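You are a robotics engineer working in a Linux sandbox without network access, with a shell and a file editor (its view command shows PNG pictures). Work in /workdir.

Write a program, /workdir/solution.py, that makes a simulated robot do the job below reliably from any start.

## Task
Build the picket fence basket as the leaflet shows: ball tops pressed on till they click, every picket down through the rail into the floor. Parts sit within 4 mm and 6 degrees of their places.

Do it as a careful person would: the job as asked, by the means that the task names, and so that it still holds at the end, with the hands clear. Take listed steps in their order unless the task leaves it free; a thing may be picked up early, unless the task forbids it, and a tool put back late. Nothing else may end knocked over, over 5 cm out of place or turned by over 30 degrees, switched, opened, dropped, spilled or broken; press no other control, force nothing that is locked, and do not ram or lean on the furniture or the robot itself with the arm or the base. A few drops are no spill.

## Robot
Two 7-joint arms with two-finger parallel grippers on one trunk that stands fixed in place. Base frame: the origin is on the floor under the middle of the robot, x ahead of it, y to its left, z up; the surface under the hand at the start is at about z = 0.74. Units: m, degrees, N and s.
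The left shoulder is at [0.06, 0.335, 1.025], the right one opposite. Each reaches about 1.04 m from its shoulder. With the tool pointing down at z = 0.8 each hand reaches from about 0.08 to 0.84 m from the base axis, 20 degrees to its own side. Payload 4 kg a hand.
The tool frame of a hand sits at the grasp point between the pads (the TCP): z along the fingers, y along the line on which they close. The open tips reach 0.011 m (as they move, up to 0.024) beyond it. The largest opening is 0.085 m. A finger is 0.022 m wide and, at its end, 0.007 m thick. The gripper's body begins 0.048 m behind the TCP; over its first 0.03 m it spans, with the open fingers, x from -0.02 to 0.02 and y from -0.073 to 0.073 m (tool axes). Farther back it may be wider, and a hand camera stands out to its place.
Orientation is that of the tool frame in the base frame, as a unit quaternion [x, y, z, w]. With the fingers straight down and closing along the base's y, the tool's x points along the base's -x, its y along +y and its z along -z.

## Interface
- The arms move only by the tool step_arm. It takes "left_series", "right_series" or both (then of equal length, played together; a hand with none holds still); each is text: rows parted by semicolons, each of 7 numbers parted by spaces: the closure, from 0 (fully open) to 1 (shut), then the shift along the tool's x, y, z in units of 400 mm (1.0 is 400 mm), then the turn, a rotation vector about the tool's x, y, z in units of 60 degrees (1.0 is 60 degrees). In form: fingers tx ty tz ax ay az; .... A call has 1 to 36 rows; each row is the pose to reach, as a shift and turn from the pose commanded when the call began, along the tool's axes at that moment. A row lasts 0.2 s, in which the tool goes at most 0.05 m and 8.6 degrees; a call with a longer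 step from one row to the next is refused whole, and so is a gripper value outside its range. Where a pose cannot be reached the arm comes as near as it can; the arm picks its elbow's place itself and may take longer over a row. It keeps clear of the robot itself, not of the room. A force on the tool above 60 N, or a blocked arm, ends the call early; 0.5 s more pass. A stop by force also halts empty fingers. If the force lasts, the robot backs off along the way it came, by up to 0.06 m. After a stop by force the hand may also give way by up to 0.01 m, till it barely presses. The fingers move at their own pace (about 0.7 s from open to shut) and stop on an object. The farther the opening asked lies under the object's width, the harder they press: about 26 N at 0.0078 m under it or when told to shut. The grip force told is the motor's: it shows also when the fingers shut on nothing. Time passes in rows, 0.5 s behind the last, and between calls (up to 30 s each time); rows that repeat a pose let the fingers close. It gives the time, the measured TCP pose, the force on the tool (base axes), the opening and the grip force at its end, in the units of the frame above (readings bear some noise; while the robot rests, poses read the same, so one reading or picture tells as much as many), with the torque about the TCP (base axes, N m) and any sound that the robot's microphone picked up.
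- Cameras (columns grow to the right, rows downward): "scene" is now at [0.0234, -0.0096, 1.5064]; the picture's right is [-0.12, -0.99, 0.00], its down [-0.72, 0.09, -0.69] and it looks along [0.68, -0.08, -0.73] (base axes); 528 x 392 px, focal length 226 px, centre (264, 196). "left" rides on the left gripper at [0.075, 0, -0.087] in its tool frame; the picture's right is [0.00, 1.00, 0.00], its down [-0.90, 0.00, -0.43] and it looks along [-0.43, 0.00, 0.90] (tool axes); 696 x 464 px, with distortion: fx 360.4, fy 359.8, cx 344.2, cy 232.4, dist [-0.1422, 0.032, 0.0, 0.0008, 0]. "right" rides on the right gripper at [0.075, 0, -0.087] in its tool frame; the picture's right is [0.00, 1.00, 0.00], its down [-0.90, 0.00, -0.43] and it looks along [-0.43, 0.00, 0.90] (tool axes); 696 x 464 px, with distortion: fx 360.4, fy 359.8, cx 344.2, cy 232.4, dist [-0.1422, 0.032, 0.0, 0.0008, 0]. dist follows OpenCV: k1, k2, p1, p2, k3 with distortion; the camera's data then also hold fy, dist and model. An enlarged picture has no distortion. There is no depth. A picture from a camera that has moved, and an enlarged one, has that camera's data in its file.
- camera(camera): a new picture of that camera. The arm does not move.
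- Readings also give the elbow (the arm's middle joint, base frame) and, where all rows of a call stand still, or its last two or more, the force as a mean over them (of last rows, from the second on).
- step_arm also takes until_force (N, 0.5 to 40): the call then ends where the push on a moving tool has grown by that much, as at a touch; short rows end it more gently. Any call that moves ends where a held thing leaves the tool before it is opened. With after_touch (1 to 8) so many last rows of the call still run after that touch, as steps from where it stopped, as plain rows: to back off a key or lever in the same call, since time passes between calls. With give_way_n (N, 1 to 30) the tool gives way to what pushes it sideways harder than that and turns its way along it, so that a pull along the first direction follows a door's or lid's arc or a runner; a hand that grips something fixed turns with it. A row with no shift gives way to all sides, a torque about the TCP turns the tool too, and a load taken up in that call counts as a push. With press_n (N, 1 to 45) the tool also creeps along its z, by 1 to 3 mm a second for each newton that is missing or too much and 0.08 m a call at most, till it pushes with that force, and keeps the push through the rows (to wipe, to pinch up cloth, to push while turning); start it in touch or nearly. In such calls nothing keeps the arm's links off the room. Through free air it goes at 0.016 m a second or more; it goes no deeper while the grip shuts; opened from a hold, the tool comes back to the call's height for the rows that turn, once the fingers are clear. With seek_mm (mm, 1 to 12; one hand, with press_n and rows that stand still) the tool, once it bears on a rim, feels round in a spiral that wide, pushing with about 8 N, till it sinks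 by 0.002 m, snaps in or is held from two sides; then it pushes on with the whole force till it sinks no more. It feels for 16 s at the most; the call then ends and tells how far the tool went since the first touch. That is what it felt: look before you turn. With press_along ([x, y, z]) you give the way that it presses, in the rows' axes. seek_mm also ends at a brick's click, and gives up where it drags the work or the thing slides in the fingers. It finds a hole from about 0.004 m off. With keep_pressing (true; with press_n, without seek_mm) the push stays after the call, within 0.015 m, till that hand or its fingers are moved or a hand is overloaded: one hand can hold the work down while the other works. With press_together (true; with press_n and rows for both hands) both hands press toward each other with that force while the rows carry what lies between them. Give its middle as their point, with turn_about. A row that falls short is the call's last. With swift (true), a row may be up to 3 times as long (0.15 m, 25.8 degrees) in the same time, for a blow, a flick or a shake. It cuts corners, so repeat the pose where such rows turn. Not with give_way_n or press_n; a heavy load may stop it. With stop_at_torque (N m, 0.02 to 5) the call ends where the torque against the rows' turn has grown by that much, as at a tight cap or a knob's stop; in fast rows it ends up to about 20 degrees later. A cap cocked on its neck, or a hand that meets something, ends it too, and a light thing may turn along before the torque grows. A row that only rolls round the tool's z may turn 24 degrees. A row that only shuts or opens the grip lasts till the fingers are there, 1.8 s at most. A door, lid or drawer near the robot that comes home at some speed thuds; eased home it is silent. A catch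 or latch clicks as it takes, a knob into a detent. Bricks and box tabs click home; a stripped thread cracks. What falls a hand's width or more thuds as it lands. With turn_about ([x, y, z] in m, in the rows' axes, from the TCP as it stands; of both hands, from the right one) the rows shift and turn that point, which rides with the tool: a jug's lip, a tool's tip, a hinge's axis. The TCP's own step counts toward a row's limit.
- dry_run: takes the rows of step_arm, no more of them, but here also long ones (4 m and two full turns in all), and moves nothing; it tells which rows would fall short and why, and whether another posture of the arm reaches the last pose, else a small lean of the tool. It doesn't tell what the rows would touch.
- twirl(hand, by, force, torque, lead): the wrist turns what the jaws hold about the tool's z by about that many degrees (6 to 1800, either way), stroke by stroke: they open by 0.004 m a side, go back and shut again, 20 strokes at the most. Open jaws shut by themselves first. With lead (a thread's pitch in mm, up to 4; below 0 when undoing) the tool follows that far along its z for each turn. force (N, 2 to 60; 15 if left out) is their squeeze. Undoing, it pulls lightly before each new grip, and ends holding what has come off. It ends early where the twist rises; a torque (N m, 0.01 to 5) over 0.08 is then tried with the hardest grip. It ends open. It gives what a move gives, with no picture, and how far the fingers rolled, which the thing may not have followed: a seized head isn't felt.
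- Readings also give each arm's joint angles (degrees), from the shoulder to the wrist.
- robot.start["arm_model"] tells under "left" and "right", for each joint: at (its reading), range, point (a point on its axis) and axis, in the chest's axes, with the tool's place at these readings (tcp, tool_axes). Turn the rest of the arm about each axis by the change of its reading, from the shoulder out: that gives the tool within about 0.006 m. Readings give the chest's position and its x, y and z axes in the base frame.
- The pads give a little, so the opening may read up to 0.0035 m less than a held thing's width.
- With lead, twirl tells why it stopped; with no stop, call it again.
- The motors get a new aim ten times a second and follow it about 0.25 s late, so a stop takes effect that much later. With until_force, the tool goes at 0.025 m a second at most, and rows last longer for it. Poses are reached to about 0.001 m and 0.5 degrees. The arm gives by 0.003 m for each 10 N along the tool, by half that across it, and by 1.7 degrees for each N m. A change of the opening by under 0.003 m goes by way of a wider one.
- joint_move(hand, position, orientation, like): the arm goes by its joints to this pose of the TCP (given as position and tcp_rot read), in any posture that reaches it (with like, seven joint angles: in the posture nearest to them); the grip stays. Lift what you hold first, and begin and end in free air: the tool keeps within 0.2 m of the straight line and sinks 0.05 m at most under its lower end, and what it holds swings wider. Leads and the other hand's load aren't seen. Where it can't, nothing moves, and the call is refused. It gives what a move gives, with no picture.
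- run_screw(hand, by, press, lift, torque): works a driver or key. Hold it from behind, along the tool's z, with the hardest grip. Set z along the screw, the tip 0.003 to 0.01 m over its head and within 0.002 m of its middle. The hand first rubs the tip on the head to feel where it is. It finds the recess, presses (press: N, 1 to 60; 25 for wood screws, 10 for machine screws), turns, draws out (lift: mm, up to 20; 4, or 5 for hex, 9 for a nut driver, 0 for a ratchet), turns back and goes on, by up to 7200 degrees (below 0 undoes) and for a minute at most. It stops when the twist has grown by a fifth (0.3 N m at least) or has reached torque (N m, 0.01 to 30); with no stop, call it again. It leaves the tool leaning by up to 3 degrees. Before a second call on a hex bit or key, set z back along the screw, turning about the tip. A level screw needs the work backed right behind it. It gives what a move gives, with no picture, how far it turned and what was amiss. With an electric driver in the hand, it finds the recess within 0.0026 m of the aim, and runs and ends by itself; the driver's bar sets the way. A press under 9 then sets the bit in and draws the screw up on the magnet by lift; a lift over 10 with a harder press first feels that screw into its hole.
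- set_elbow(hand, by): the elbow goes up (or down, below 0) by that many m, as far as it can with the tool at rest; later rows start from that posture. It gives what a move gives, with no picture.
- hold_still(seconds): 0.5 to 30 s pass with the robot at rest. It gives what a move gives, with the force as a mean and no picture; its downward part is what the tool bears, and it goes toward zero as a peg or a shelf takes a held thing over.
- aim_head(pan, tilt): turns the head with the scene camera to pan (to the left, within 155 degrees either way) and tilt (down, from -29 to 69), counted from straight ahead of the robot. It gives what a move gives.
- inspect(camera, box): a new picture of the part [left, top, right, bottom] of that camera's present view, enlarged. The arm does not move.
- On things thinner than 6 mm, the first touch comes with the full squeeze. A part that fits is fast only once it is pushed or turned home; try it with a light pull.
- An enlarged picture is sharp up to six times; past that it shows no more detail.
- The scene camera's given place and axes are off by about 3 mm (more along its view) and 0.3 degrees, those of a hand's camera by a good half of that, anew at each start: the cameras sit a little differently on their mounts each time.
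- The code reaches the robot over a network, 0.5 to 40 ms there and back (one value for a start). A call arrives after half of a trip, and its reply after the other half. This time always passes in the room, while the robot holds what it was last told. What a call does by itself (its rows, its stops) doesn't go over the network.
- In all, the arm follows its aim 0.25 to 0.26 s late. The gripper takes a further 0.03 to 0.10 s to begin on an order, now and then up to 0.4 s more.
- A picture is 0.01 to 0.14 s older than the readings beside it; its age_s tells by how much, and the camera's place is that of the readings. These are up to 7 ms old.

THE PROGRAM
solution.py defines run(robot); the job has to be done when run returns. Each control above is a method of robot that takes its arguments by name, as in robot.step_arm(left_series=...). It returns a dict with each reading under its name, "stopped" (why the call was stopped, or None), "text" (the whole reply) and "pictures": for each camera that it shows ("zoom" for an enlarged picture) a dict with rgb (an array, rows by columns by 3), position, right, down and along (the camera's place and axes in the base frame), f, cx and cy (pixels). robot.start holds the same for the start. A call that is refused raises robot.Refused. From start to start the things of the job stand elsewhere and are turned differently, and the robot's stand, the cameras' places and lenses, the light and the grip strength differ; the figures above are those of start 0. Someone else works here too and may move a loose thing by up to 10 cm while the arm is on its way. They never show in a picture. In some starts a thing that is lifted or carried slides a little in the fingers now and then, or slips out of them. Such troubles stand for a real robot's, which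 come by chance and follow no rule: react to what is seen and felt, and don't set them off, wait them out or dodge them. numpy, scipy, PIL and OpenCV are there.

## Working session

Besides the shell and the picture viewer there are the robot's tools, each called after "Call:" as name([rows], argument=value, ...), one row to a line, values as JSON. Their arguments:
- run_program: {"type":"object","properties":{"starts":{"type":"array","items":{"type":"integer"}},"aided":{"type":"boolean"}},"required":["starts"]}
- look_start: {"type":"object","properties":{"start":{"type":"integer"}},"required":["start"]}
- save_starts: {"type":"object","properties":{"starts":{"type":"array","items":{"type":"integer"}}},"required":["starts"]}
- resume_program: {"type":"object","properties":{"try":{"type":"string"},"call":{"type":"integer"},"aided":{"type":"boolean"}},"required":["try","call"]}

Start 0 reads:
time_s: 0.0
left_position: [0.437, 0.143, 1.0879]
left_tcp_rot: [0.0, 1.0, 0.0, 0.0]
left_ft_force: [0.5, -0.4, -0.1]
left_ft_torque: [0.03, 0.0, 0.02]
left_grip_width: 0.0852
left_gripper_force: 0.1
left_joint angles: [5.3, 17.3, -29.3, 80.5, 8.4, 84.3, 145.6]
left_elbow: [0.1808, 0.324, 1.4276]
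right_position: [0.473, -0.2679, 1.06]
right_tcp_rot: [0.0, 1.0, 0.0, 0.0]
right_ft_force: [-0.5, -0.2, -0.6]
right_ft_torque: [-0.01, 0.01, -0.01]
right_grip_width: 0.0851
right_gripper_force: 0.0
right_joint angles: [-36.9, 33.6, -77.8, 84.7, 32.8, 87.6, 139.9]
right_elbow: [0.2349, -0.4757, 1.3779]
chest position: [0.0, -0.0002, 1.0248]
chest axes: [[1.0, 0.0004, 0.0], [-0.0004, 1.0, 0.0], [0.0, 0.0, 1.0]]
head pan, tilt: [-6.9, 46.7]
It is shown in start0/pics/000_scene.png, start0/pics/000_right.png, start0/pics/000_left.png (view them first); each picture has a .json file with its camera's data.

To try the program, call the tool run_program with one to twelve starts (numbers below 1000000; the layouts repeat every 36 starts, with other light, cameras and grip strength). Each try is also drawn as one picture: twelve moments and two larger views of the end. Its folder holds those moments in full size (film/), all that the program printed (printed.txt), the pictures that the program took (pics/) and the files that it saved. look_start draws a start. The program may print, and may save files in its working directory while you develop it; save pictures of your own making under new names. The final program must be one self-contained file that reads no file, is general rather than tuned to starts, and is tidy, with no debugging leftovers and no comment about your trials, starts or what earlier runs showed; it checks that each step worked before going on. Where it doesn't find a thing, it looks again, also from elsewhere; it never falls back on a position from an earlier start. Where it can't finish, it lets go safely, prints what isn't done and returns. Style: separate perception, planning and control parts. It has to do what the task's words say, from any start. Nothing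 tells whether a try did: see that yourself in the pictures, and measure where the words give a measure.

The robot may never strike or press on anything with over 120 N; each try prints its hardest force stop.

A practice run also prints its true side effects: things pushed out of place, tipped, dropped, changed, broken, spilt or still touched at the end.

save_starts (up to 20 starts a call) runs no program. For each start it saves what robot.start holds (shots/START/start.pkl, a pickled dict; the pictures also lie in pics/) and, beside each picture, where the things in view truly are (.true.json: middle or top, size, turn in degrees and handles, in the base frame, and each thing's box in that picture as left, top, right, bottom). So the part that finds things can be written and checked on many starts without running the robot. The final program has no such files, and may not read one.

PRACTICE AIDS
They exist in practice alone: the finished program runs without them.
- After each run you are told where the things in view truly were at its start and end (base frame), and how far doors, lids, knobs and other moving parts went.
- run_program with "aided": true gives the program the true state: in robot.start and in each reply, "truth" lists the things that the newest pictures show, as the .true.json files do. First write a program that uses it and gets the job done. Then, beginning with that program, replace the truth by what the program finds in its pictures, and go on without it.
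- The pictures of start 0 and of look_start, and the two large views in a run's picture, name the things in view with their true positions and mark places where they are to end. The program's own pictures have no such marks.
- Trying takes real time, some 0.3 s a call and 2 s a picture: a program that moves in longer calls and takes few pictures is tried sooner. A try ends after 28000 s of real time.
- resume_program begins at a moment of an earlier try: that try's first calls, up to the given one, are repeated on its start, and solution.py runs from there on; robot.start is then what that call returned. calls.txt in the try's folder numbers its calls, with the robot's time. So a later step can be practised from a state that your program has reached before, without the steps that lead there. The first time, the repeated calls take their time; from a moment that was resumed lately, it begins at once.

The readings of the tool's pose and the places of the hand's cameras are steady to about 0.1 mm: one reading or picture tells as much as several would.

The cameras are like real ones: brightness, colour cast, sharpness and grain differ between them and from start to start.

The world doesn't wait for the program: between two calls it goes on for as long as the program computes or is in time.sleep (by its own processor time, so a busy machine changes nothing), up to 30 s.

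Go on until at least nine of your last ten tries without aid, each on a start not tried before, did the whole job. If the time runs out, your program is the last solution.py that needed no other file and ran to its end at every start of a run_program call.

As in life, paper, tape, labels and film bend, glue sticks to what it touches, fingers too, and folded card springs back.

```bash
cd /workdir; ls -laR . | head -50; cat start0/pics/*.json; nproc; free -g
```

```text
.:
total 16
drwxr-xr-x  4 agent agent 4096 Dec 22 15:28 .
drwxr-xr-x 22 root  root  4096 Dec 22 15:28 ..
drwxr-xr-x  2 agent agent 4096 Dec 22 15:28 pics
drwxr-xr-x  3 agent agent 4096 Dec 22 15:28 start0

./pics:
total 8
drwxr-xr-x 2 agent agent 4096 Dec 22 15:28 .
drwxr-xr-x 4 agent agent 4096 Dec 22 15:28 ..

./start0:
total 12
drwxr-xr-x 3 agent agent 4096 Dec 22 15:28 .
drwxr-xr-x 4 agent agent 4096 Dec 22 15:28 ..
drwxr-xr-x 2 agent agent 4096 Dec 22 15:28 pics

./start0/pics:
total 1100
drwxr-xr-x 2 agent agent   4096 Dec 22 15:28 .
drwxr-xr-x 3 agent agent   4096 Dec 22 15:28 ..
-rw-r--r-- 1 agent agent    266 Jan  1  1970 000_left.json
-rw-r--r-- 1 agent agent 420738 Jan  1  1970 000_left.png
-rw-r--r-- 1 agent agent    269 Jan  1  1970 000_right.json
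-rw-r--r-- 1 agent agent 378603 Jan  1  1970 000_right.png
-rw-r--r-- 1 agent agent    200 Jan  1  1970 000_scene.json
-rw-r--r-- 1 agent agent 299816 Jan  1  1970 000_scene.png
{"position": [0.3626, 0.1424, 1.1745], "right": [-0.0009, 1.0, 0.0002], "down": [0.903, 0.0007, 0.4295], "along": [0.4295, 0.0006, -0.903], "f": 360.4, "cx": 344.2, "cy": 232.4, "fy": 359.8, "dist": [-0.1422, 0.032, 0.0, 0.0008, 0], "model": "radial", "age_s": 0.05}{"position": [0.3978, -0.2677, 1.147], "right": [0.0001, 1.0, 0.0004], "down": [0.9029, -0.0003, 0.4299], "along": [0.4299, 0.0003, -0.9029], "f": 360.4, "cx": 344.2, "cy": 232.4, "fy": 359.8, "dist": [-0.1422, 0.032, 0.0, 0.0008, 0], "model": "radial", "age_s": 0.029}{"position": [0.0234, -0.0096, 1.5064], "right": [-0.1201, -0.9928, 0.0], "down": [-0.7226, 0.0874, -0.6857], "along": [0.6807, -0.0823, -0.7279], "f": 226.0, "cx": 264.0, "cy": 196.0, "age_s": 0.054}2
               total        used        free      shared  buff/cache   available
Mem:               3           0           3           0           0           3
Swap:              0           0           0
```

View /workdir/start0/pics/000_scene.png

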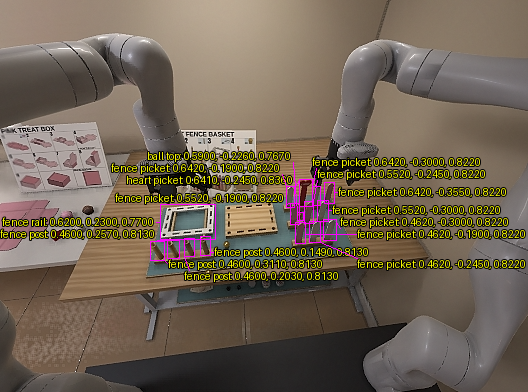

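View /workdir/start0/pics/000_right.png

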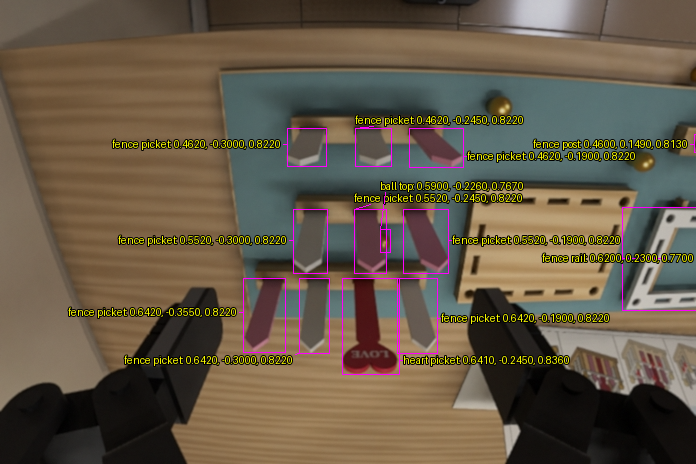

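View /workdir/start0/pics/000_left.png

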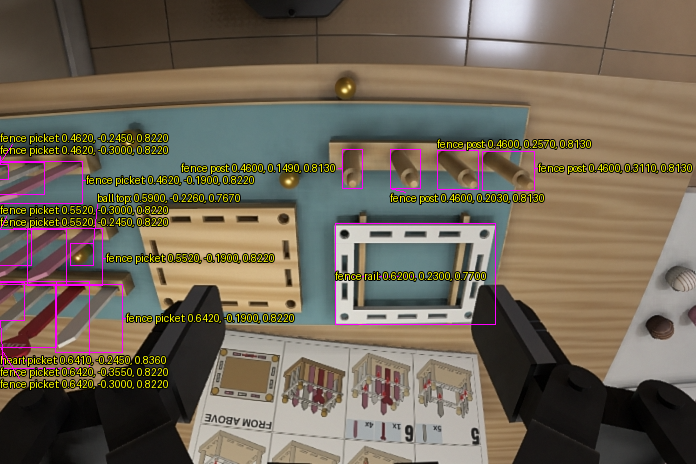

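Call:
save_starts(starts=[0,1,2,3,4,5,6,7,8,9,10,11,12,13,14,15,16,17,18,19])

```text
shots/0: start.pkl, pics/000_scene.true.json, pics/000_right.true.json, pics/000_left.true.json
shots/1: start.pkl, pics/000_scene.true.json, pics/000_right.true.json, pics/000_left.true.json
shots/2: start.pkl, pics/000_scene.true.json, pics/000_right.true.json, pics/000_left.true.json
shots/3: start.pkl, pics/000_scene.true.json, pics/000_right.true.json, pics/000_left.true.json
shots/4: start.pkl, pics/000_scene.true.json, pics/000_right.true.json, pics/000_left.true.json
shots/5: start.pkl, pics/000_scene.true.json, pics/000_right.true.json, pics/000_left.true.json
shots/6: start.pkl, pics/000_scene.true.json, pics/000_right.true.json, pics/000_left.true.json
shots/7: start.pkl, pics/000_scene.true.json, pics/000_right.true.json, pics/000_left.true.json
shots/8: start.pkl, pics/000_scene.true.json, pics/000_right.true.json, pics/000_left.true.json
shots/9: start.pkl, pics/000_scene.true.json, pics/000_right.true.json, pics/000_left.true.json
shots/10: start.pkl, pics/000_scene.true.json, pics/000_right.true.json, pics/000_left.true.json
shots/11: start.pkl, pics/000_scene.true.json, pics/000_right.true.json, pics/000_left.true.json
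shots/12: start.pkl, pics/000_scene.true.json, pics/000_right.true.json, pics/000_left.true.json
shots/13: start.pkl, pics/000_scene.true.json, pics/000_right.true.json, pics/000_left.true.json
shots/14: start.pkl, pics/000_scene.true.json, pics/000_right.true.json, pics/000_left.true.json
shots/15: start.pkl, pics/000_scene.true.json, pics/000_right.true.json, pics/000_left.true.json
shots/16: start.pkl, pics/000_scene.true.json, pics/000_right.true.json, pics/000_left.true.json
shots/17: start.pkl, pics/000_scene.true.json, pics/000_right.true.json, pics/000_left.true.json
shots/18: start.pkl, pics/000_scene.true.json, pics/000_right.true.json, pics/000_left.true.json
shots/19: start.pkl, pics/000_scene.true.json, pics/000_right.true.json, pics/000_left.true.json
```

```bash
cd /workdir; ls -R shots | head -30; cat shots/0/pics/*.true.json; python3 -c "
import pickle
d=pickle.load(open('shots/0/start.pkl','rb'))
for k,v in d.items():
    if k=='pictures':
        for c,p in v.items(): print(c,{a:(b if a!='rgb' else b.shape) for a,b in p.items()})
    else: print(k,repr(v))
"; python3 -V; pip list 2>/dev/null
```

```text
shots:
0
1
10
11
12
13
14
15
16
17
18
19
2
3
4
5
6
7
8
9

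shots/0:
pics
start.pkl

shots/0/pics:
000_left.json
000_left.png
000_left.true.json
{"time_s": 0.0, "things": [{"name": "fence rail", "centre": [0.62, 0.23, 0.77], "size": [0.2, 0.152, 0.008], "yaw": -90.0, "tilt": 0, "foot_top_z": [0.766, 0.774], "box": [335, 223, 495, 324]}, {"name": "fence post", "centre": [0.46, 0.311, 0.813], "size": [0.018, 0.018, 0.116], "yaw": -90.0, "tilt": 0, "foot_top_z": [0.755, 0.871], "box": [482, 151, 534, 190]}, {"name": "fence post", "centre": [0.46, 0.257, 0.813], "size": [0.018, 0.018, 0.116], "yaw": -90.0, "tilt": 0, "foot_top_z": [0.755, 0.871], "box": [437, 150, 478, 189]}, {"name": "fence post", "centre": [0.46, 0.203, 0.813], "size": [0.018, 0.018, 0.116], "yaw": -90.0, "tilt": 0, "foot_top_z": [0.755, 0.871], "box": [390, 149, 420, 188]}, {"name": "fence post", "centre": [0.46, 0.149, 0.813], "size": [0.018, 0.018, 0.116], "yaw": -90.0, "tilt": 0, "foot_top_z": [0.755, 0.871], "box": [342, 149, 362, 188]}, {"name": "fence picket", "centre": [0.552, -0.245, 0.822], "size": [0.024, 0.005, 0.14], "yaw": -90.0, "tilt": 2, "foot_top_z": [0.752, 0.892], "box": [-16, 229, 66, 284]}, {"name": "heart picket", "centre": [0.641, -0.245, 0.836], "size": [0.05, 0.006, 0.167], "yaw": -90.0, "tilt": 1, "foot_top_z": [0.752, 0.919], "box": [-17, 281, 89, 368]}, {"name": "fence picket", "centre": [0.462, -0.19, 0.822], "size": [0.024, 0.005, 0.14], "yaw": -90.0, "tilt": 2, "foot_top_z": [0.752, 0.892], "box": [-6, 161, 82, 203]}, {"name": "fence picket", "centre": [0.552, -0.19, 0.822], "size": [0.024, 0.005, 0.14], "yaw": -90.0, "tilt": 2, "foot_top_z": [0.752, 0.892], "box": [27, 228, 102, 285]}, {"name": "fence picket", "centre": [0.642, -0.19, 0.822], "size": [0.024, 0.005, 0.14], "yaw": -90.0, "tilt": 2, "foot_top_z": [0.752, 0.892], "box":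 [55, 284, 122, 352]}, {"name": "fence picket", "centre": [0.642, -0.355, 0.822], "size": [0.024, 0.005, 0.14], "yaw": -90.0, "tilt": 2, "foot_top_z": [0.752, 0.892], "box": [-18, 282, 24, 320]}, {"name": "fence picket", "centre": [0.462, -0.3, 0.822], "size": [0.024, 0.005, 0.14], "yaw": -90.0, "tilt": 2, "foot_top_z": [0.752, 0.892], "box": [-18, 164, 8, 179]}, {"name": "fence picket", "centre": [0.552, -0.3, 0.822], "size": [0.024, 0.005, 0.14], "yaw": -90.0, "tilt": 2, "foot_top_z": [0.752, 0.892], "box": [-19, 229, 31, 265]}, {"name": "fence picket", "centre": [0.642, -0.3, 0.822], "size": [0.024, 0.005, 0.14], "yaw": -90.0, "tilt": 2, "foot_top_z": [0.752, 0.892], "box": [-18, 281, 56, 347]}, {"name": "fence picket", "centre": [0.462, -0.245, 0.822], "size": [0.024, 0.005, 0.14], "yaw": -90.0, "tilt": 2, "foot_top_z": [0.752, 0.892], "box": [-19, 162, 44, 194]}, {"name": "ball top", "centre": [0.59, -0.226, 0.767], "size": [0.024, 0.024, 0.03], "yaw": 97.0, "tilt": 0, "foot_top_z": [0.752, 0.782], "box": [70, 243, 93, 265]}]}{"time_s": 0.0, "things": [{"name": "fence rail", "centre": [0.62, 0.23, 0.77], "size": [0.2, 0.152, 0.008], "yaw": -90.0, "tilt": 0, "foot_top_z": [0.766, 0.774], "box": [622, 207, 710, 310]}, {"name": "fence post", "centre": [0.46, 0.311, 0.813], "size": [0.018, 0.018, 0.116], "yaw": -90.0, "tilt": 0, "foot_top_z": [0.755, 0.871]}, {"name": "fence post", "centre": [0.46, 0.257, 0.813], "size": [0.018, 0.018, 0.116], "yaw": -90.0, "tilt": 0, "foot_top_z": [0.755, 0.871]}, {"name": "fence post", "centre": [0.46, 0.203, 0.813], "size": [0.018, 0.018, 0.116], "yaw": -90.0, "tilt": 0, "foot_top_z": [0.755, 0.871]}, {"name": "fence post", "centre": [0.46, 0.149, 0.813], "size": [0.018, 0.018, 0.116], "yaw": -90.0, "tilt": 0, "foot_top_z": [0.755, 0.871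], "box": [694, 134, 708, 152]}, {"name": "fence picket", "centre": [0.552, -0.245, 0.822], "size": [0.024, 0.005, 0.14], "yaw": -90.0, "tilt": 2, "foot_top_z": [0.752, 0.892], "box": [354, 209, 386, 273]}, {"name": "heart picket", "centre": [0.641, -0.245, 0.836], "size": [0.05, 0.006, 0.167], "yaw": -90.0, "tilt": 1, "foot_top_z": [0.752, 0.919], "box": [342, 278, 399, 374]}, {"name": "fence picket", "centre": [0.462, -0.19, 0.822], "size": [0.024, 0.005, 0.14], "yaw": -90.0, "tilt": 2, "foot_top_z": [0.752, 0.892], "box": [409, 128, 463, 167]}, {"name": "fence picket", "centre": [0.552, -0.19, 0.822], "size": [0.024, 0.005, 0.14], "yaw": -90.0, "tilt": 2, "foot_top_z": [0.752, 0.892], "box": [403, 209, 448, 273]}, {"name": "fence picket", "centre": [0.642, -0.19, 0.822], "size": [0.024, 0.005, 0.14], "yaw": -90.0, "tilt": 2, "foot_top_z": [0.752, 0.892], "box": [397, 278, 437, 353]}, {"name": "fence picket", "centre": [0.642, -0.355, 0.822], "size": [0.024, 0.005, 0.14], "yaw": -90.0, "tilt": 2, "foot_top_z": [0.752, 0.892], "box": [243, 278, 285, 352]}, {"name": "fence picket", "centre": [0.462, -0.3, 0.822], "size": [0.024, 0.005, 0.14], "yaw": -90.0, "tilt": 2, "foot_top_z": [0.752, 0.892], "box": [287, 128, 326, 166]}, {"name": "fence picket", "centre": [0.552, -0.3, 0.822], "size": [0.024, 0.005, 0.14], "yaw": -90.0, "tilt": 2, "foot_top_z": [0.752, 0.892], "box": [293, 209, 327, 273]}, {"name": "fence picket", "centre": [0.642, -0.3, 0.822], "size": [0.024, 0.005, 0.14], "yaw": -90.0, "tilt": 2, "foot_top_z": [0.752, 0.892], "box": [299, 278, 329, 353]}, {"name": "fence picket", "centre": [0.462, -0.245, 0.822], "size": [0.024, 0.005, 0.14], "yaw": -90.0, "tilt": 2, "foot_top_z": [0.752, 0.892], "box": [355, 128, 391, 166]}, {"name": "ball top", "centre": [0.59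, -0.226, 0.767], "size": [0.024, 0.024, 0.03], "yaw": 97.0, "tilt": 0, "foot_top_z": [0.752, 0.782], "box": [380, 229, 390, 252]}]}{"time_s": 0.0, "things": [{"name": "fence rail", "centre": [0.62, 0.23, 0.77], "size": [0.2, 0.152, 0.008], "yaw": -90.0, "tilt": 0, "foot_top_z": [0.766, 0.774], "box": [160, 204, 215, 239]}, {"name": "fence post", "centre": [0.46, 0.311, 0.813], "size": [0.018, 0.018, 0.116], "yaw": -90.0, "tilt": 0, "foot_top_z": [0.755, 0.871], "box": [150, 241, 164, 260]}, {"name": "fence post", "centre": [0.46, 0.257, 0.813], "size": [0.018, 0.018, 0.116], "yaw": -90.0, "tilt": 0, "foot_top_z": [0.755, 0.871], "box": [167, 240, 179, 258]}, {"name": "fence post", "centre": [0.46, 0.203, 0.813], "size": [0.018, 0.018, 0.116], "yaw": -90.0, "tilt": 0, "foot_top_z": [0.755, 0.871], "box": [184, 238, 194, 256]}, {"name": "fence post", "centre": [0.46, 0.149, 0.813], "size": [0.018, 0.018, 0.116], "yaw": -90.0, "tilt": 0, "foot_top_z": [0.755, 0.871], "box": [200, 236, 210, 255]}, {"name": "fence picket", "centre": [0.552, -0.245, 0.822], "size": [0.024, 0.005, 0.14], "yaw": -90.0, "tilt": 2, "foot_top_z": [0.752, 0.892], "box": [304, 201, 313, 223]}, {"name": "heart picket", "centre": [0.641, -0.245, 0.836], "size": [0.05, 0.006, 0.167], "yaw": -90.0, "tilt": 1, "foot_top_z": [0.752, 0.919], "box": [299, 179, 312, 206]}, {"name": "fence picket", "centre": [0.462, -0.19, 0.822], "size": [0.024, 0.005, 0.14], "yaw": -90.0, "tilt": 2, "foot_top_z": [0.752, 0.892], "box": [295, 222, 305, 243]}, {"name": "fence picket", "centre": [0.552, -0.19, 0.822], "size": [0.024, 0.005, 0.14], "yaw": -90.0, "tilt": 2, "foot_top_z": [0.752, 0.892], "box": [290, 203, 299, 224]}, {"name": "fence picket", "centre": [0.642, -0.19, 0.822], "size": [0.024, 0.005, 0.14], "yaw": -90.0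, "tilt": 2, "foot_top_z": [0.752, 0.892], "box": [286, 186, 294, 207]}, {"name": "fence picket", "centre": [0.642, -0.355, 0.822], "size": [0.024, 0.005, 0.14], "yaw": -90.0, "tilt": 2, "foot_top_z": [0.752, 0.892], "box": [324, 182, 334, 203]}, {"name": "fence picket", "centre": [0.462, -0.3, 0.822], "size": [0.024, 0.005, 0.14], "yaw": -90.0, "tilt": 2, "foot_top_z": [0.752, 0.892], "box": [323, 219, 336, 240]}, {"name": "fence picket", "centre": [0.552, -0.3, 0.822], "size": [0.024, 0.005, 0.14], "yaw": -90.0, "tilt": 2, "foot_top_z": [0.752, 0.892], "box": [317, 200, 328, 221]}, {"name": "fence picket", "centre": [0.642, -0.3, 0.822], "size": [0.024, 0.005, 0.14], "yaw": -90.0, "tilt": 2, "foot_top_z": [0.752, 0.892], "box": [312, 186, 320, 205]}, {"name": "fence picket", "centre": [0.462, -0.245, 0.822], "size": [0.024, 0.005, 0.14], "yaw": -90.0, "tilt": 2, "foot_top_z": [0.752, 0.892], "box": [309, 221, 320, 242]}, {"name": "ball top", "centre": [0.59, -0.226, 0.767], "size": [0.024, 0.024, 0.03], "yaw": 97.0, "tilt": 0, "foot_top_z": [0.752, 0.782], "box": [297, 212, 303, 220]}]}stopped None
text 'time_s: 0.0\nleft_position: [0.437, 0.143, 1.0879]\nleft_tcp_rot: [0.0, 1.0, 0.0, 0.0]\nleft_ft_force: [0.5, -0.4, -0.1]\nleft_ft_torque: [0.03, 0.0, 0.02]\nleft_grip_width: 0.0852\nleft_gripper_force: 0.1\nleft_joint angles: [5.3, 17.3, -29.3, 80.5, 8.4, 84.3, 145.6]\nleft_elbow: [0.1808, 0.324, 1.4276]\nright_position: [0.473, -0.2679, 1.06]\nright_tcp_rot: [0.0, 1.0, 0.0, 0.0]\nright_ft_force: [-0.5, -0.2, -0.6]\nright_ft_torque: [-0.01, 0.01, -0.01]\nright_grip_width: 0.0851\nright_gripper_force: 0.0\nright_joint angles: [-36.9, 33.6, -77.8, 84.7, 32.8, 87.6, 139.9]\nright_elbow: [0.2349, -0.4757, 1.3779]\nchest position: [0.0, -0.0002, 1.0248]\nchest axes: [[1.0,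 0.0004, 0.0], [-0.0004, 1.0, 0.0], [0.0, 0.0, 1.0]]\nhead pan, tilt: [-6.9, 46.7]'
time_s 0.0
left_position [0.437, 0.143, 1.0879]
left_tcp_rot [0.0, 1.0, 0.0, 0.0]
left_ft_force [0.5, -0.4, -0.1]
left_ft_torque [0.03, 0.0, 0.02]
left_grip_width 0.0852
left_gripper_force 0.1
left_joint angles [5.3, 17.3, -29.3, 80.5, 8.4, 84.3, 145.6]
left_elbow [0.1808, 0.324, 1.4276]
right_position [0.473, -0.2679, 1.06]
right_tcp_rot [0.0, 1.0, 0.0, 0.0]
right_ft_force [-0.5, -0.2, -0.6]
right_ft_torque [-0.01, 0.01, -0.01]
right_grip_width 0.0851
right_gripper_force 0.0
right_joint angles [-36.9, 33.6, -77.8, 84.7, 32.8, 87.6, 139.9]
right_elbow [0.2349, -0.4757, 1.3779]
chest position [0.0, -0.0002, 1.0248]
chest axes [[1.0, 0.0004, 0.0], [-0.0004, 1.0, 0.0], [0.0, 0.0, 1.0]]
head pan, tilt [-6.9, 46.7]
scene {'position': array([ 0.0234, -0.0096,  1.5064]), 'right': array([-0.1201, -0.9928,  0.    ]), 'down': array([-0.7226,  0.0874, -0.6857]), 'along': array([ 0.6807, -0.0823, -0.7279]), 'f': 226.0, 'cx': 264.0, 'cy': 196.0, 'age_s': 0.054, 'rgb': (392, 528, 3)}
right {'position': array([ 0.3978, -0.2677,  1.147 ]), 'right': array([1.e-04, 1.e+00, 4.e-04]), 'down': array([ 9.029e-01, -3.000e-04,  4.299e-01]), 'along': array([ 4.299e-01,  3.000e-04, -9.029e-01]), 'f': 360.4, 'cx': 344.2, 'cy': 232.4, 'fy': 359.8, 'dist': array([-0.1422,  0.032 ,  0.    ,  0.0008,  0.    ]), 'model': 'radial', 'age_s': 0.029, 'rgb': (464, 696, 3)}
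left {'position': array([0.3626, 0.1424, 1.1745]), 'right': array([-9.e-04,  1.e+00,  2.e-04]), 'down': array([9.030e-01, 7.000e-04, 4.295e-01]), 'along': array([ 4.295e-01,  6.000e-04, -9.030e-01]), 'f': 360.4, 'cx': 344.2, 'cy': 232.4, 'fy': 359.8, 'dist': array([-0.1422,  0.032 ,  0.    ,  0.0008,  0.    ]), 'model': 'radial', 'age_s': 0.05, 'rgb': (464, 696, 3)}
arm_model {'left': {'at': [5.29, 17.32, -29.32, 80.52, 8.43, 84.33, 145.65], 'range': [[-175.0, 175.0], [-126.0, 126.0], [-175.0, 175.0], [2.0, 145.0], [-175.0, 175.0], [-117.0, 117.0], [-175.0, 175.0]], 'point': [[0.06, 0.33, -0.1284], [0.0605, 0.3354, 0.0], [0.1235, 0.3359, 0.2008], [0.1823, 0.3249, 0.4026], [0.3501, 0.2027, 0.3829], [0.4371, 0.1431, 0.3725], [0.437, 0.1429, 0.205]], 'axis': [[0.0, 0.0, -1.0], [0.0922, 0.9957, 0.0], [0.2964, -0.0275, 0.9547], [0.5459, 0.8251, -0.1458], [0.8218, -0.5612, -0.0988], [0.5639, 0.8258, 0.0001], [0.0001, 0.0, -1.0]], 'slides': [False, False, False, False, False, False, False], 'tcp': [0.437, 0.1429, 0.063], 'tool_axes': [[-1.0, -0.0005, -0.0001], [-0.0005, 1.0, 0.0], [0.0001, 0.0, -1.0]]}, 'right': {'at': [-36.85, 33.58, -77.78, 84.74, 32.76, 87.65, 139.92], 'range': [[-175.0, 175.0], [-126.0, 126.0], [-175.0, 175.0], [2.0, 145.0], [-175.0, 175.0], [-117.0, 117.0], [-175.0, 175.0]], 'point': [[0.06, -0.33, -0.1284], [0.0568, -0.3343, 0.0], [0.1461, -0.4092, 0.1753], [0.2358, -0.4748, 0.354], [0.3919, -0.3366, 0.3491], [0.4728, -0.2683, 0.3448], [0.4728, -0.2681, 0.1773]], 'axis': [[0.0, 0.0, 1.0], [0.5998, 0.8002, 0.0], [-0.4425, 0.3317, -0.8331], [-0.5246, 0.6577, 0.5405], [-0.7648, -0.6431, 0.0402], [-0.6436, 0.7654, -0.0002], [-0.0008, -0.0004, 1.0]], 'slides': [False, False, False, False, False, False, False], 'tcp': [0.4729, -0.268, 0.0353], 'tool_axes': [[-1.0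, 0.0003, -0.0008], [0.0003, 1.0, 0.0004], [0.0008, 0.0004, -1.0]]}}
Python 3.13.15
```

Call:
save_starts(starts=[20,21,22,23,24,25,26,27,28,29,30,31,32,33,34,35])

```text
shots/20: start.pkl, pics/000_scene.true.json, pics/000_right.true.json, pics/000_left.true.json
shots/21: start.pkl, pics/000_scene.true.json, pics/000_right.true.json, pics/000_left.true.json
shots/22: start.pkl, pics/000_scene.true.json, pics/000_right.true.json, pics/000_left.true.json
shots/23: start.pkl, pics/000_scene.true.json, pics/000_right.true.json, pics/000_left.true.json
shots/24: start.pkl, pics/000_scene.true.json, pics/000_right.true.json, pics/000_left.true.json
shots/25: start.pkl, pics/000_scene.true.json, pics/000_right.true.json, pics/000_left.true.json
shots/26: start.pkl, pics/000_scene.true.json, pics/000_right.true.json, pics/000_left.true.json
shots/27: start.pkl, pics/000_scene.true.json, pics/000_right.true.json, pics/000_left.true.json
shots/28: start.pkl, pics/000_scene.true.json, pics/000_right.true.json, pics/000_left.true.json
shots/29: start.pkl, pics/000_scene.true.json, pics/000_right.true.json, pics/000_left.true.json
shots/30: start.pkl, pics/000_scene.true.json, pics/000_right.true.json, pics/000_left.true.json
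shots/31: start.pkl, pics/000_scene.true.json, pics/000_right.true.json, pics/000_left.true.json
shots/32: start.pkl, pics/000_scene.true.json, pics/000_right.true.json, pics/000_left.true.json
shots/33: start.pkl, pics/000_scene.true.json, pics/000_right.true.json, pics/000_left.true.json
shots/34: start.pkl, pics/000_scene.true.json, pics/000_right.true.json, pics/000_left.true.json
shots/35: start.pkl, pics/000_scene.true.json, pics/000_right.true.json, pics/000_left.true.json
```

```bash
cd /workdir; mkdir -p dev; cat > dev/mont.py <<'E'
import pickle,sys,numpy as np,cv2
cam=sys.argv[1]; ss=[int(a) for a in sys.argv[3:]]
ims=[]
for s in ss:
    im=pickle.load(open(f'shots/{s}/start.pkl','rb'))['pictures'][cam]['rgb'][:,:,::-1].copy()
    cv2.putText(im,str(s),(5,25),0,0.8,(0,255,255),2); ims.append(im)
n=3
while len(ims)%n: ims.append(ims[0]*0)
cv2.imwrite(sys.argv[2],np.vstack([np.hstack(ims[i:i+n]) for i in range(0,len(ims),n)]))
E
python3 dev/mont.py scene dev/m1.png 0 1 2 3 4 5 6 7 8 9 10 11
python3 - <<'E'
import json,glob
for s in range(20):
    T={}
    for f in glob.glob(f'shots/{s}/pics/*.true.json'):
        for t in json.load(open(f))['things']:
            T[(t['name'],tuple(t['centre']))]=t
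    print('---',s)
    for k in sorted(T):
        t=T[k]
        if s<4 or t['name'] not in('fence picket','fence post'): print(k,t['size'],t['yaw'],t['tilt'],t['foot_top_z'],{a:b for a,b in t.items() if a not in ('name','centre','size','yaw','tilt','foot_top_z','box')})
E
python3 -c "import numpy,scipy,cv2,PIL;print(numpy.__version__,scipy.__version__,cv2.__version__)"
```

```text
--- 0
('ball top', (0.59, -0.226, 0.767)) [0.024, 0.024, 0.03] 97.0 0 [0.752, 0.782] {}
('fence picket', (0.462, -0.3, 0.822)) [0.024, 0.005, 0.14] -90.0 2 [0.752, 0.892] {}
('fence picket', (0.462, -0.245, 0.822)) [0.024, 0.005, 0.14] -90.0 2 [0.752, 0.892] {}
('fence picket', (0.462, -0.19, 0.822)) [0.024, 0.005, 0.14] -90.0 2 [0.752, 0.892] {}
('fence picket', (0.552, -0.3, 0.822)) [0.024, 0.005, 0.14] -90.0 2 [0.752, 0.892] {}
('fence picket', (0.552, -0.245, 0.822)) [0.024, 0.005, 0.14] -90.0 2 [0.752, 0.892] {}
('fence picket', (0.552, -0.19, 0.822)) [0.024, 0.005, 0.14] -90.0 2 [0.752, 0.892] {}
('fence picket', (0.642, -0.355, 0.822)) [0.024, 0.005, 0.14] -90.0 2 [0.752, 0.892] {}
('fence picket', (0.642, -0.3, 0.822)) [0.024, 0.005, 0.14] -90.0 2 [0.752, 0.892] {}
('fence picket', (0.642, -0.19, 0.822)) [0.024, 0.005, 0.14] -90.0 2 [0.752, 0.892] {}
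('fence post', (0.46, 0.149, 0.813)) [0.018, 0.018, 0.116] -90.0 0 [0.755, 0.871] {}
('fence post', (0.46, 0.203, 0.813)) [0.018, 0.018, 0.116] -90.0 0 [0.755, 0.871] {}
('fence post', (0.46, 0.257, 0.813)) [0.018, 0.018, 0.116] -90.0 0 [0.755, 0.871] {}
('fence post', (0.46, 0.311, 0.813)) [0.018, 0.018, 0.116] -90.0 0 [0.755, 0.871] {}
('fence rail', (0.62, 0.23, 0.77)) [0.2, 0.152, 0.008] -90.0 0 [0.766, 0.774] {}
('heart picket', (0.641, -0.245, 0.836)) [0.05, 0.006, 0.167] -90.0 1 [0.752, 0.919] {}
--- 1
('ball top', (0.374, 0.137, 0.767)) [0.024, 0.024, 0.03] 121.0 0 [0.752, 0.782] {}
('fence picket', (0.412, -0.2, 0.822)) [0.024, 0.005, 0.14] -90.0 2 [0.752, 0.892] {}
('fence picket', (0.412, -0.145, 0.822)) [0.024, 0.005, 0.14] -90.0 2 [0.752, 0.892] {}
('fence picket', (0.412, -0.09, 0.822)) [0.024, 0.005, 0.14] -90.0 2 [0.752, 0.892] {}
('fence picket', (0.502, -0.2, 0.822)) [0.024, 0.005, 0.14] -90.0 2 [0.752, 0.892] {}
('fence picket', (0.502, -0.145, 0.822)) [0.024, 0.005, 0.14] -90.0 2 [0.752, 0.892] {}
('fence picket', (0.502, -0.09, 0.822)) [0.024, 0.005, 0.14] -90.0 2 [0.752, 0.892] {}
('fence picket', (0.592, -0.255, 0.822)) [0.024, 0.005, 0.14] -90.0 2 [0.752, 0.892] {}
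('fence picket', (0.592, -0.2, 0.822)) [0.024, 0.005, 0.14] -90.0 2 [0.752, 0.892] {}
('fence picket', (0.592, -0.09, 0.822)) [0.024, 0.005, 0.14] -90.0 2 [0.752, 0.892] {}
('fence post', (0.41, 0.249, 0.813)) [0.018, 0.018, 0.116] -90.0 0 [0.755, 0.871] {}
('fence post', (0.41, 0.303, 0.813)) [0.018, 0.018, 0.116] -90.0 0 [0.755, 0.871] {}
('fence post', (0.41, 0.357, 0.813)) [0.018, 0.018, 0.116] -90.0 0 [0.755, 0.871] {}
('fence post', (0.41, 0.411, 0.813)) [0.018, 0.018, 0.116] -90.0 0 [0.755, 0.871] {}
('fence rail', (0.57, 0.33, 0.77)) [0.2, 0.152, 0.008] -90.0 0 [0.766, 0.774] {}
('heart picket', (0.591, -0.145, 0.836)) [0.05, 0.006, 0.167] -90.0 1 [0.752, 0.919] {}
--- 2
('ball top', (0.362, 0.451, 0.755)) [0.024, 0.024, 0.03] 13.0 0 [0.74, 0.77] {}
('fence picket', (0.362, -0.25, 0.822)) [0.024, 0.005, 0.14] -90.0 2 [0.752, 0.892] {}
('fence picket', (0.362, -0.195, 0.822)) [0.024, 0.005, 0.14] -90.0 2 [0.752, 0.892] {}
('fence picket', (0.362, -0.14, 0.822)) [0.024, 0.005, 0.14] -90.0 2 [0.752, 0.892] {}
('fence picket', (0.452, -0.25, 0.822)) [0.024, 0.005, 0.14] -90.0 2 [0.752, 0.892] {}
('fence picket', (0.452, -0.195, 0.822)) [0.024, 0.005, 0.14] -90.0 2 [0.752, 0.892] {}
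('fence picket', (0.452, -0.14, 0.822)) [0.024, 0.005, 0.14] -90.0 2 [0.752, 0.892] {}
('fence picket', (0.542, -0.305, 0.822)) [0.024, 0.005, 0.14] -90.0 2 [0.752, 0.892] {}
('fence picket', (0.542, -0.25, 0.822)) [0.024, 0.005, 0.14] -90.0 2 [0.752, 0.892] {}
('fence picket', (0.542, -0.14, 0.822)) [0.024, 0.005, 0.14] -90.0 2 [0.752, 0.892] {}
('fence post', (0.36, 0.199, 0.813)) [0.018, 0.018, 0.116] -90.0 0 [0.755, 0.871] {}
('fence post', (0.36, 0.253, 0.813)) [0.018, 0.018, 0.116] -90.0 0 [0.755, 0.871] {}
('fence post', (0.36, 0.307, 0.813)) [0.018, 0.018, 0.116] -90.0 0 [0.755, 0.871] {}
('fence post', (0.36, 0.361, 0.813)) [0.018, 0.018, 0.116] -90.0 0 [0.755, 0.871] {}
('fence rail', (0.52, 0.28, 0.77)) [0.2, 0.152, 0.008] -90.0 0 [0.766, 0.774] {}
('heart picket', (0.541, -0.195, 0.836)) [0.05, 0.006, 0.167] -90.0 1 [0.752, 0.919] {}
--- 3
('ball top', (0.332, 0.401, 0.755)) [0.024, 0.024, 0.03] -2.0 0 [0.74, 0.77] {}
('fence picket', (0.412, -0.25, 0.822)) [0.024, 0.005, 0.14] -90.0 2 [0.752, 0.892] {}
('fence picket', (0.412, -0.195, 0.822)) [0.024, 0.005, 0.14] -90.0 2 [0.752, 0.892] {}
('fence picket', (0.412, -0.14, 0.822)) [0.024, 0.005, 0.14] -90.0 2 [0.752, 0.892] {}
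('fence picket', (0.502, -0.25, 0.822)) [0.024, 0.005, 0.14] -90.0 2 [0.752, 0.892] {}
('fence picket', (0.502, -0.195, 0.822)) [0.024, 0.005, 0.14] -90.0 2 [0.752, 0.892] {}
('fence picket', (0.502, -0.14, 0.822)) [0.024, 0.005, 0.14] -90.0 2 [0.752, 0.892] {}
('fence picket', (0.592, -0.305, 0.822)) [0.024, 0.005, 0.14] -90.0 2 [0.752, 0.892] {}
('fence picket', (0.592, -0.25, 0.822)) [0.024, 0.005, 0.14] -90.0 2 [0.752, 0.892] {}
('fence picket', (0.592, -0.14, 0.822)) [0.024, 0.005, 0.14] -90.0 2 [0.752, 0.892] {}
('fence post', (0.41, 0.199, 0.813)) [0.018, 0.018, 0.116] -90.0 0 [0.755, 0.871] {}
('fence post', (0.41, 0.253, 0.813)) [0.018, 0.018, 0.116] -90.0 0 [0.755, 0.871] {}
('fence post', (0.41, 0.307, 0.813)) [0.018, 0.018, 0.116] -90.0 0 [0.755, 0.871] {}
('fence post', (0.41, 0.361, 0.813)) [0.018, 0.018, 0.116] -90.0 0 [0.755, 0.871] {}
('fence rail', (0.57, 0.28, 0.77)) [0.2, 0.152, 0.008] -90.0 0 [0.766, 0.774] {}
('heart picket', (0.591, -0.195, 0.836)) [0.05, 0.006, 0.167] -90.0 1 [0.752, 0.919] {}
--- 4
('ball top', (0.317, 0.017, 0.767)) [0.024, 0.024, 0.03] 38.0 0 [0.752, 0.782] {}
('fence rail', (0.47, 0.23, 0.77)) [0.2, 0.152, 0.008] -90.0 0 [0.766, 0.774] {}
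('heart picket', (0.491, -0.245, 0.836)) [0.05, 0.006, 0.167] -90.0 1 [0.752, 0.919] {}
--- 5
('ball top', (0.455, -0.085, 0.767)) [0.024, 0.024, 0.03] 157.0 0 [0.752, 0.782] {}
('fence rail', (0.62, 0.28, 0.77)) [0.2, 0.152, 0.008] -90.0 0 [0.766, 0.774] {}
('heart picket', (0.641, -0.195, 0.836)) [0.05, 0.006, 0.167] -90.0 1 [0.752, 0.919] {}
--- 6
('ball top', (0.391, -0.085, 0.767)) [0.024, 0.024, 0.03] 166.0 0 [0.752, 0.782] {}
('fence rail', (0.57, 0.23, 0.77)) [0.2, 0.152, 0.008] -90.0 0 [0.766, 0.774] {}
('heart picket', (0.591, -0.245, 0.836)) [0.05, 0.006, 0.167] -90.0 1 [0.752, 0.919] {}
--- 7
('ball top', (0.378, 0.474, 0.751)) [0.024, 0.024, 0.03] -75.0 83 [0.735, 0.767] {}
('fence rail', (0.52, 0.28, 0.77)) [0.2, 0.152, 0.008] -90.0 0 [0.766, 0.774] {}
('heart picket', (0.541, -0.195, 0.836)) [0.05, 0.006, 0.167] -90.0 1 [0.752, 0.919] {}
--- 8
('ball top', (0.236, -0.221, 0.755)) [0.024, 0.024, 0.03] 137.0 0 [0.74, 0.77] {}
('fence rail', (0.47, 0.28, 0.77)) [0.2, 0.152, 0.008] -90.0 0 [0.766, 0.774] {}
('heart picket', (0.491, -0.195, 0.836)) [0.05, 0.006, 0.167] -90.0 1 [0.752, 0.919] {}
--- 9
('ball top', (0.424, 0.481, 0.755)) [0.024, 0.024, 0.03] -96.0 0 [0.74, 0.77] {}
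('fence rail', (0.62, 0.33, 0.77)) [0.2, 0.152, 0.008] -90.0 0 [0.766, 0.774] {}
('heart picket', (0.641, -0.145, 0.836)) [0.05, 0.006, 0.167] -90.0 1 [0.752, 0.919] {}
--- 10
('ball top', (0.33, 0.081, 0.755)) [0.024, 0.024, 0.03] 148.0 0 [0.74, 0.77] {}
('fence rail', (0.57, 0.33, 0.77)) [0.2, 0.152, 0.008] -90.0 0 [0.766, 0.774] {}
('heart picket', (0.591, -0.145, 0.836)) [0.05, 0.006, 0.167] -90.0 1 [0.752, 0.919] {}
--- 11
('ball top', (0.582, -0.181, 0.767)) [0.024, 0.024, 0.03] 101.0 0 [0.752, 0.782] {}
('fence rail', (0.52, 0.23, 0.77)) [0.2, 0.152, 0.008] -90.0 0 [0.766, 0.774] {}
('heart picket', (0.541, -0.245, 0.836)) [0.05, 0.006, 0.167] -90.0 1 [0.752, 0.919] {}
--- 12
('ball top', (0.356, 0.243, 0.767)) [0.024, 0.024, 0.03] 122.0 0 [0.752, 0.782] {}
('fence rail', (0.57, 0.33, 0.77)) [0.2, 0.152, 0.008] -90.0 0 [0.766, 0.774] {}
('heart picket', (0.591, -0.145, 0.836)) [0.05, 0.006, 0.167] -90.0 1 [0.752, 0.919] {}
--- 13
('ball top', (0.394, 0.039, 0.767)) [0.024, 0.024, 0.03] 174.0 0 [0.752, 0.782] {}
('fence rail', (0.52, 0.28, 0.77)) [0.2, 0.152, 0.008] -90.0 0 [0.766, 0.774] {}
('heart picket', (0.541, -0.195, 0.836)) [0.05, 0.006, 0.167] -90.0 1 [0.752, 0.919] {}
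--- 14
('ball top', (0.275, 0.358, 0.755)) [0.024, 0.024, 0.03] 8.0 0 [0.74, 0.77] {}
('fence rail', (0.52, 0.23, 0.77)) [0.2, 0.152, 0.008] -90.0 0 [0.766, 0.774] {}
('heart picket', (0.541, -0.245, 0.836)) [0.05, 0.006, 0.167] -90.0 1 [0.752, 0.919] {}
--- 15
('ball top', (0.406, 0.131, 0.767)) [0.024, 0.024, 0.03] 121.0 0 [0.752, 0.782] {}
('fence rail', (0.52, 0.18, 0.77)) [0.2, 0.152, 0.008] -90.0 0 [0.766, 0.774] {}
('heart picket', (0.541, -0.295, 0.836)) [0.05, 0.006, 0.167] -90.0 1 [0.752, 0.919] {}
--- 16
('ball top', (0.41, 0.324, 0.767)) [0.024, 0.024, 0.03] -52.0 0 [0.752, 0.782] {}
('fence rail', (0.52, 0.28, 0.77)) [0.2, 0.152, 0.008] -90.0 0 [0.766, 0.774] {}
('heart picket', (0.541, -0.195, 0.836)) [0.05, 0.006, 0.167] -90.0 1 [0.752, 0.919] {}
--- 17
('ball top', (0.323, 0.443, 0.755)) [0.024, 0.024, 0.03] -14.0 0 [0.74, 0.77] {}
('fence rail', (0.52, 0.28, 0.77)) [0.2, 0.152, 0.008] -90.0 0 [0.766, 0.774] {}
('heart picket', (0.541, -0.195, 0.836)) [0.05, 0.006, 0.167] -90.0 1 [0.752, 0.919] {}
--- 18
('ball top', (0.226, -0.084, 0.755)) [0.024, 0.024, 0.03] -133.0 0 [0.74, 0.77] {}
('fence rail', (0.47, 0.28, 0.77)) [0.2, 0.152, 0.008] -90.0 0 [0.766, 0.774] {}
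('heart picket', (0.491, -0.195, 0.836)) [0.05, 0.006, 0.167] -90.0 1 [0.752, 0.919] {}
--- 19
('ball top', (0.36, 0.158, 0.767)) [0.024, 0.024, 0.03] -179.0 0 [0.752, 0.782] {}
('fence rail', (0.47, 0.23, 0.77)) [0.2, 0.152, 0.008] -90.0 0 [0.766, 0.774] {}
('heart picket', (0.491, -0.245, 0.836)) [0.05, 0.006, 0.167] -90.0 1 [0.752, 0.919] {}
2.3.5 1.16.1 4.12.0
```

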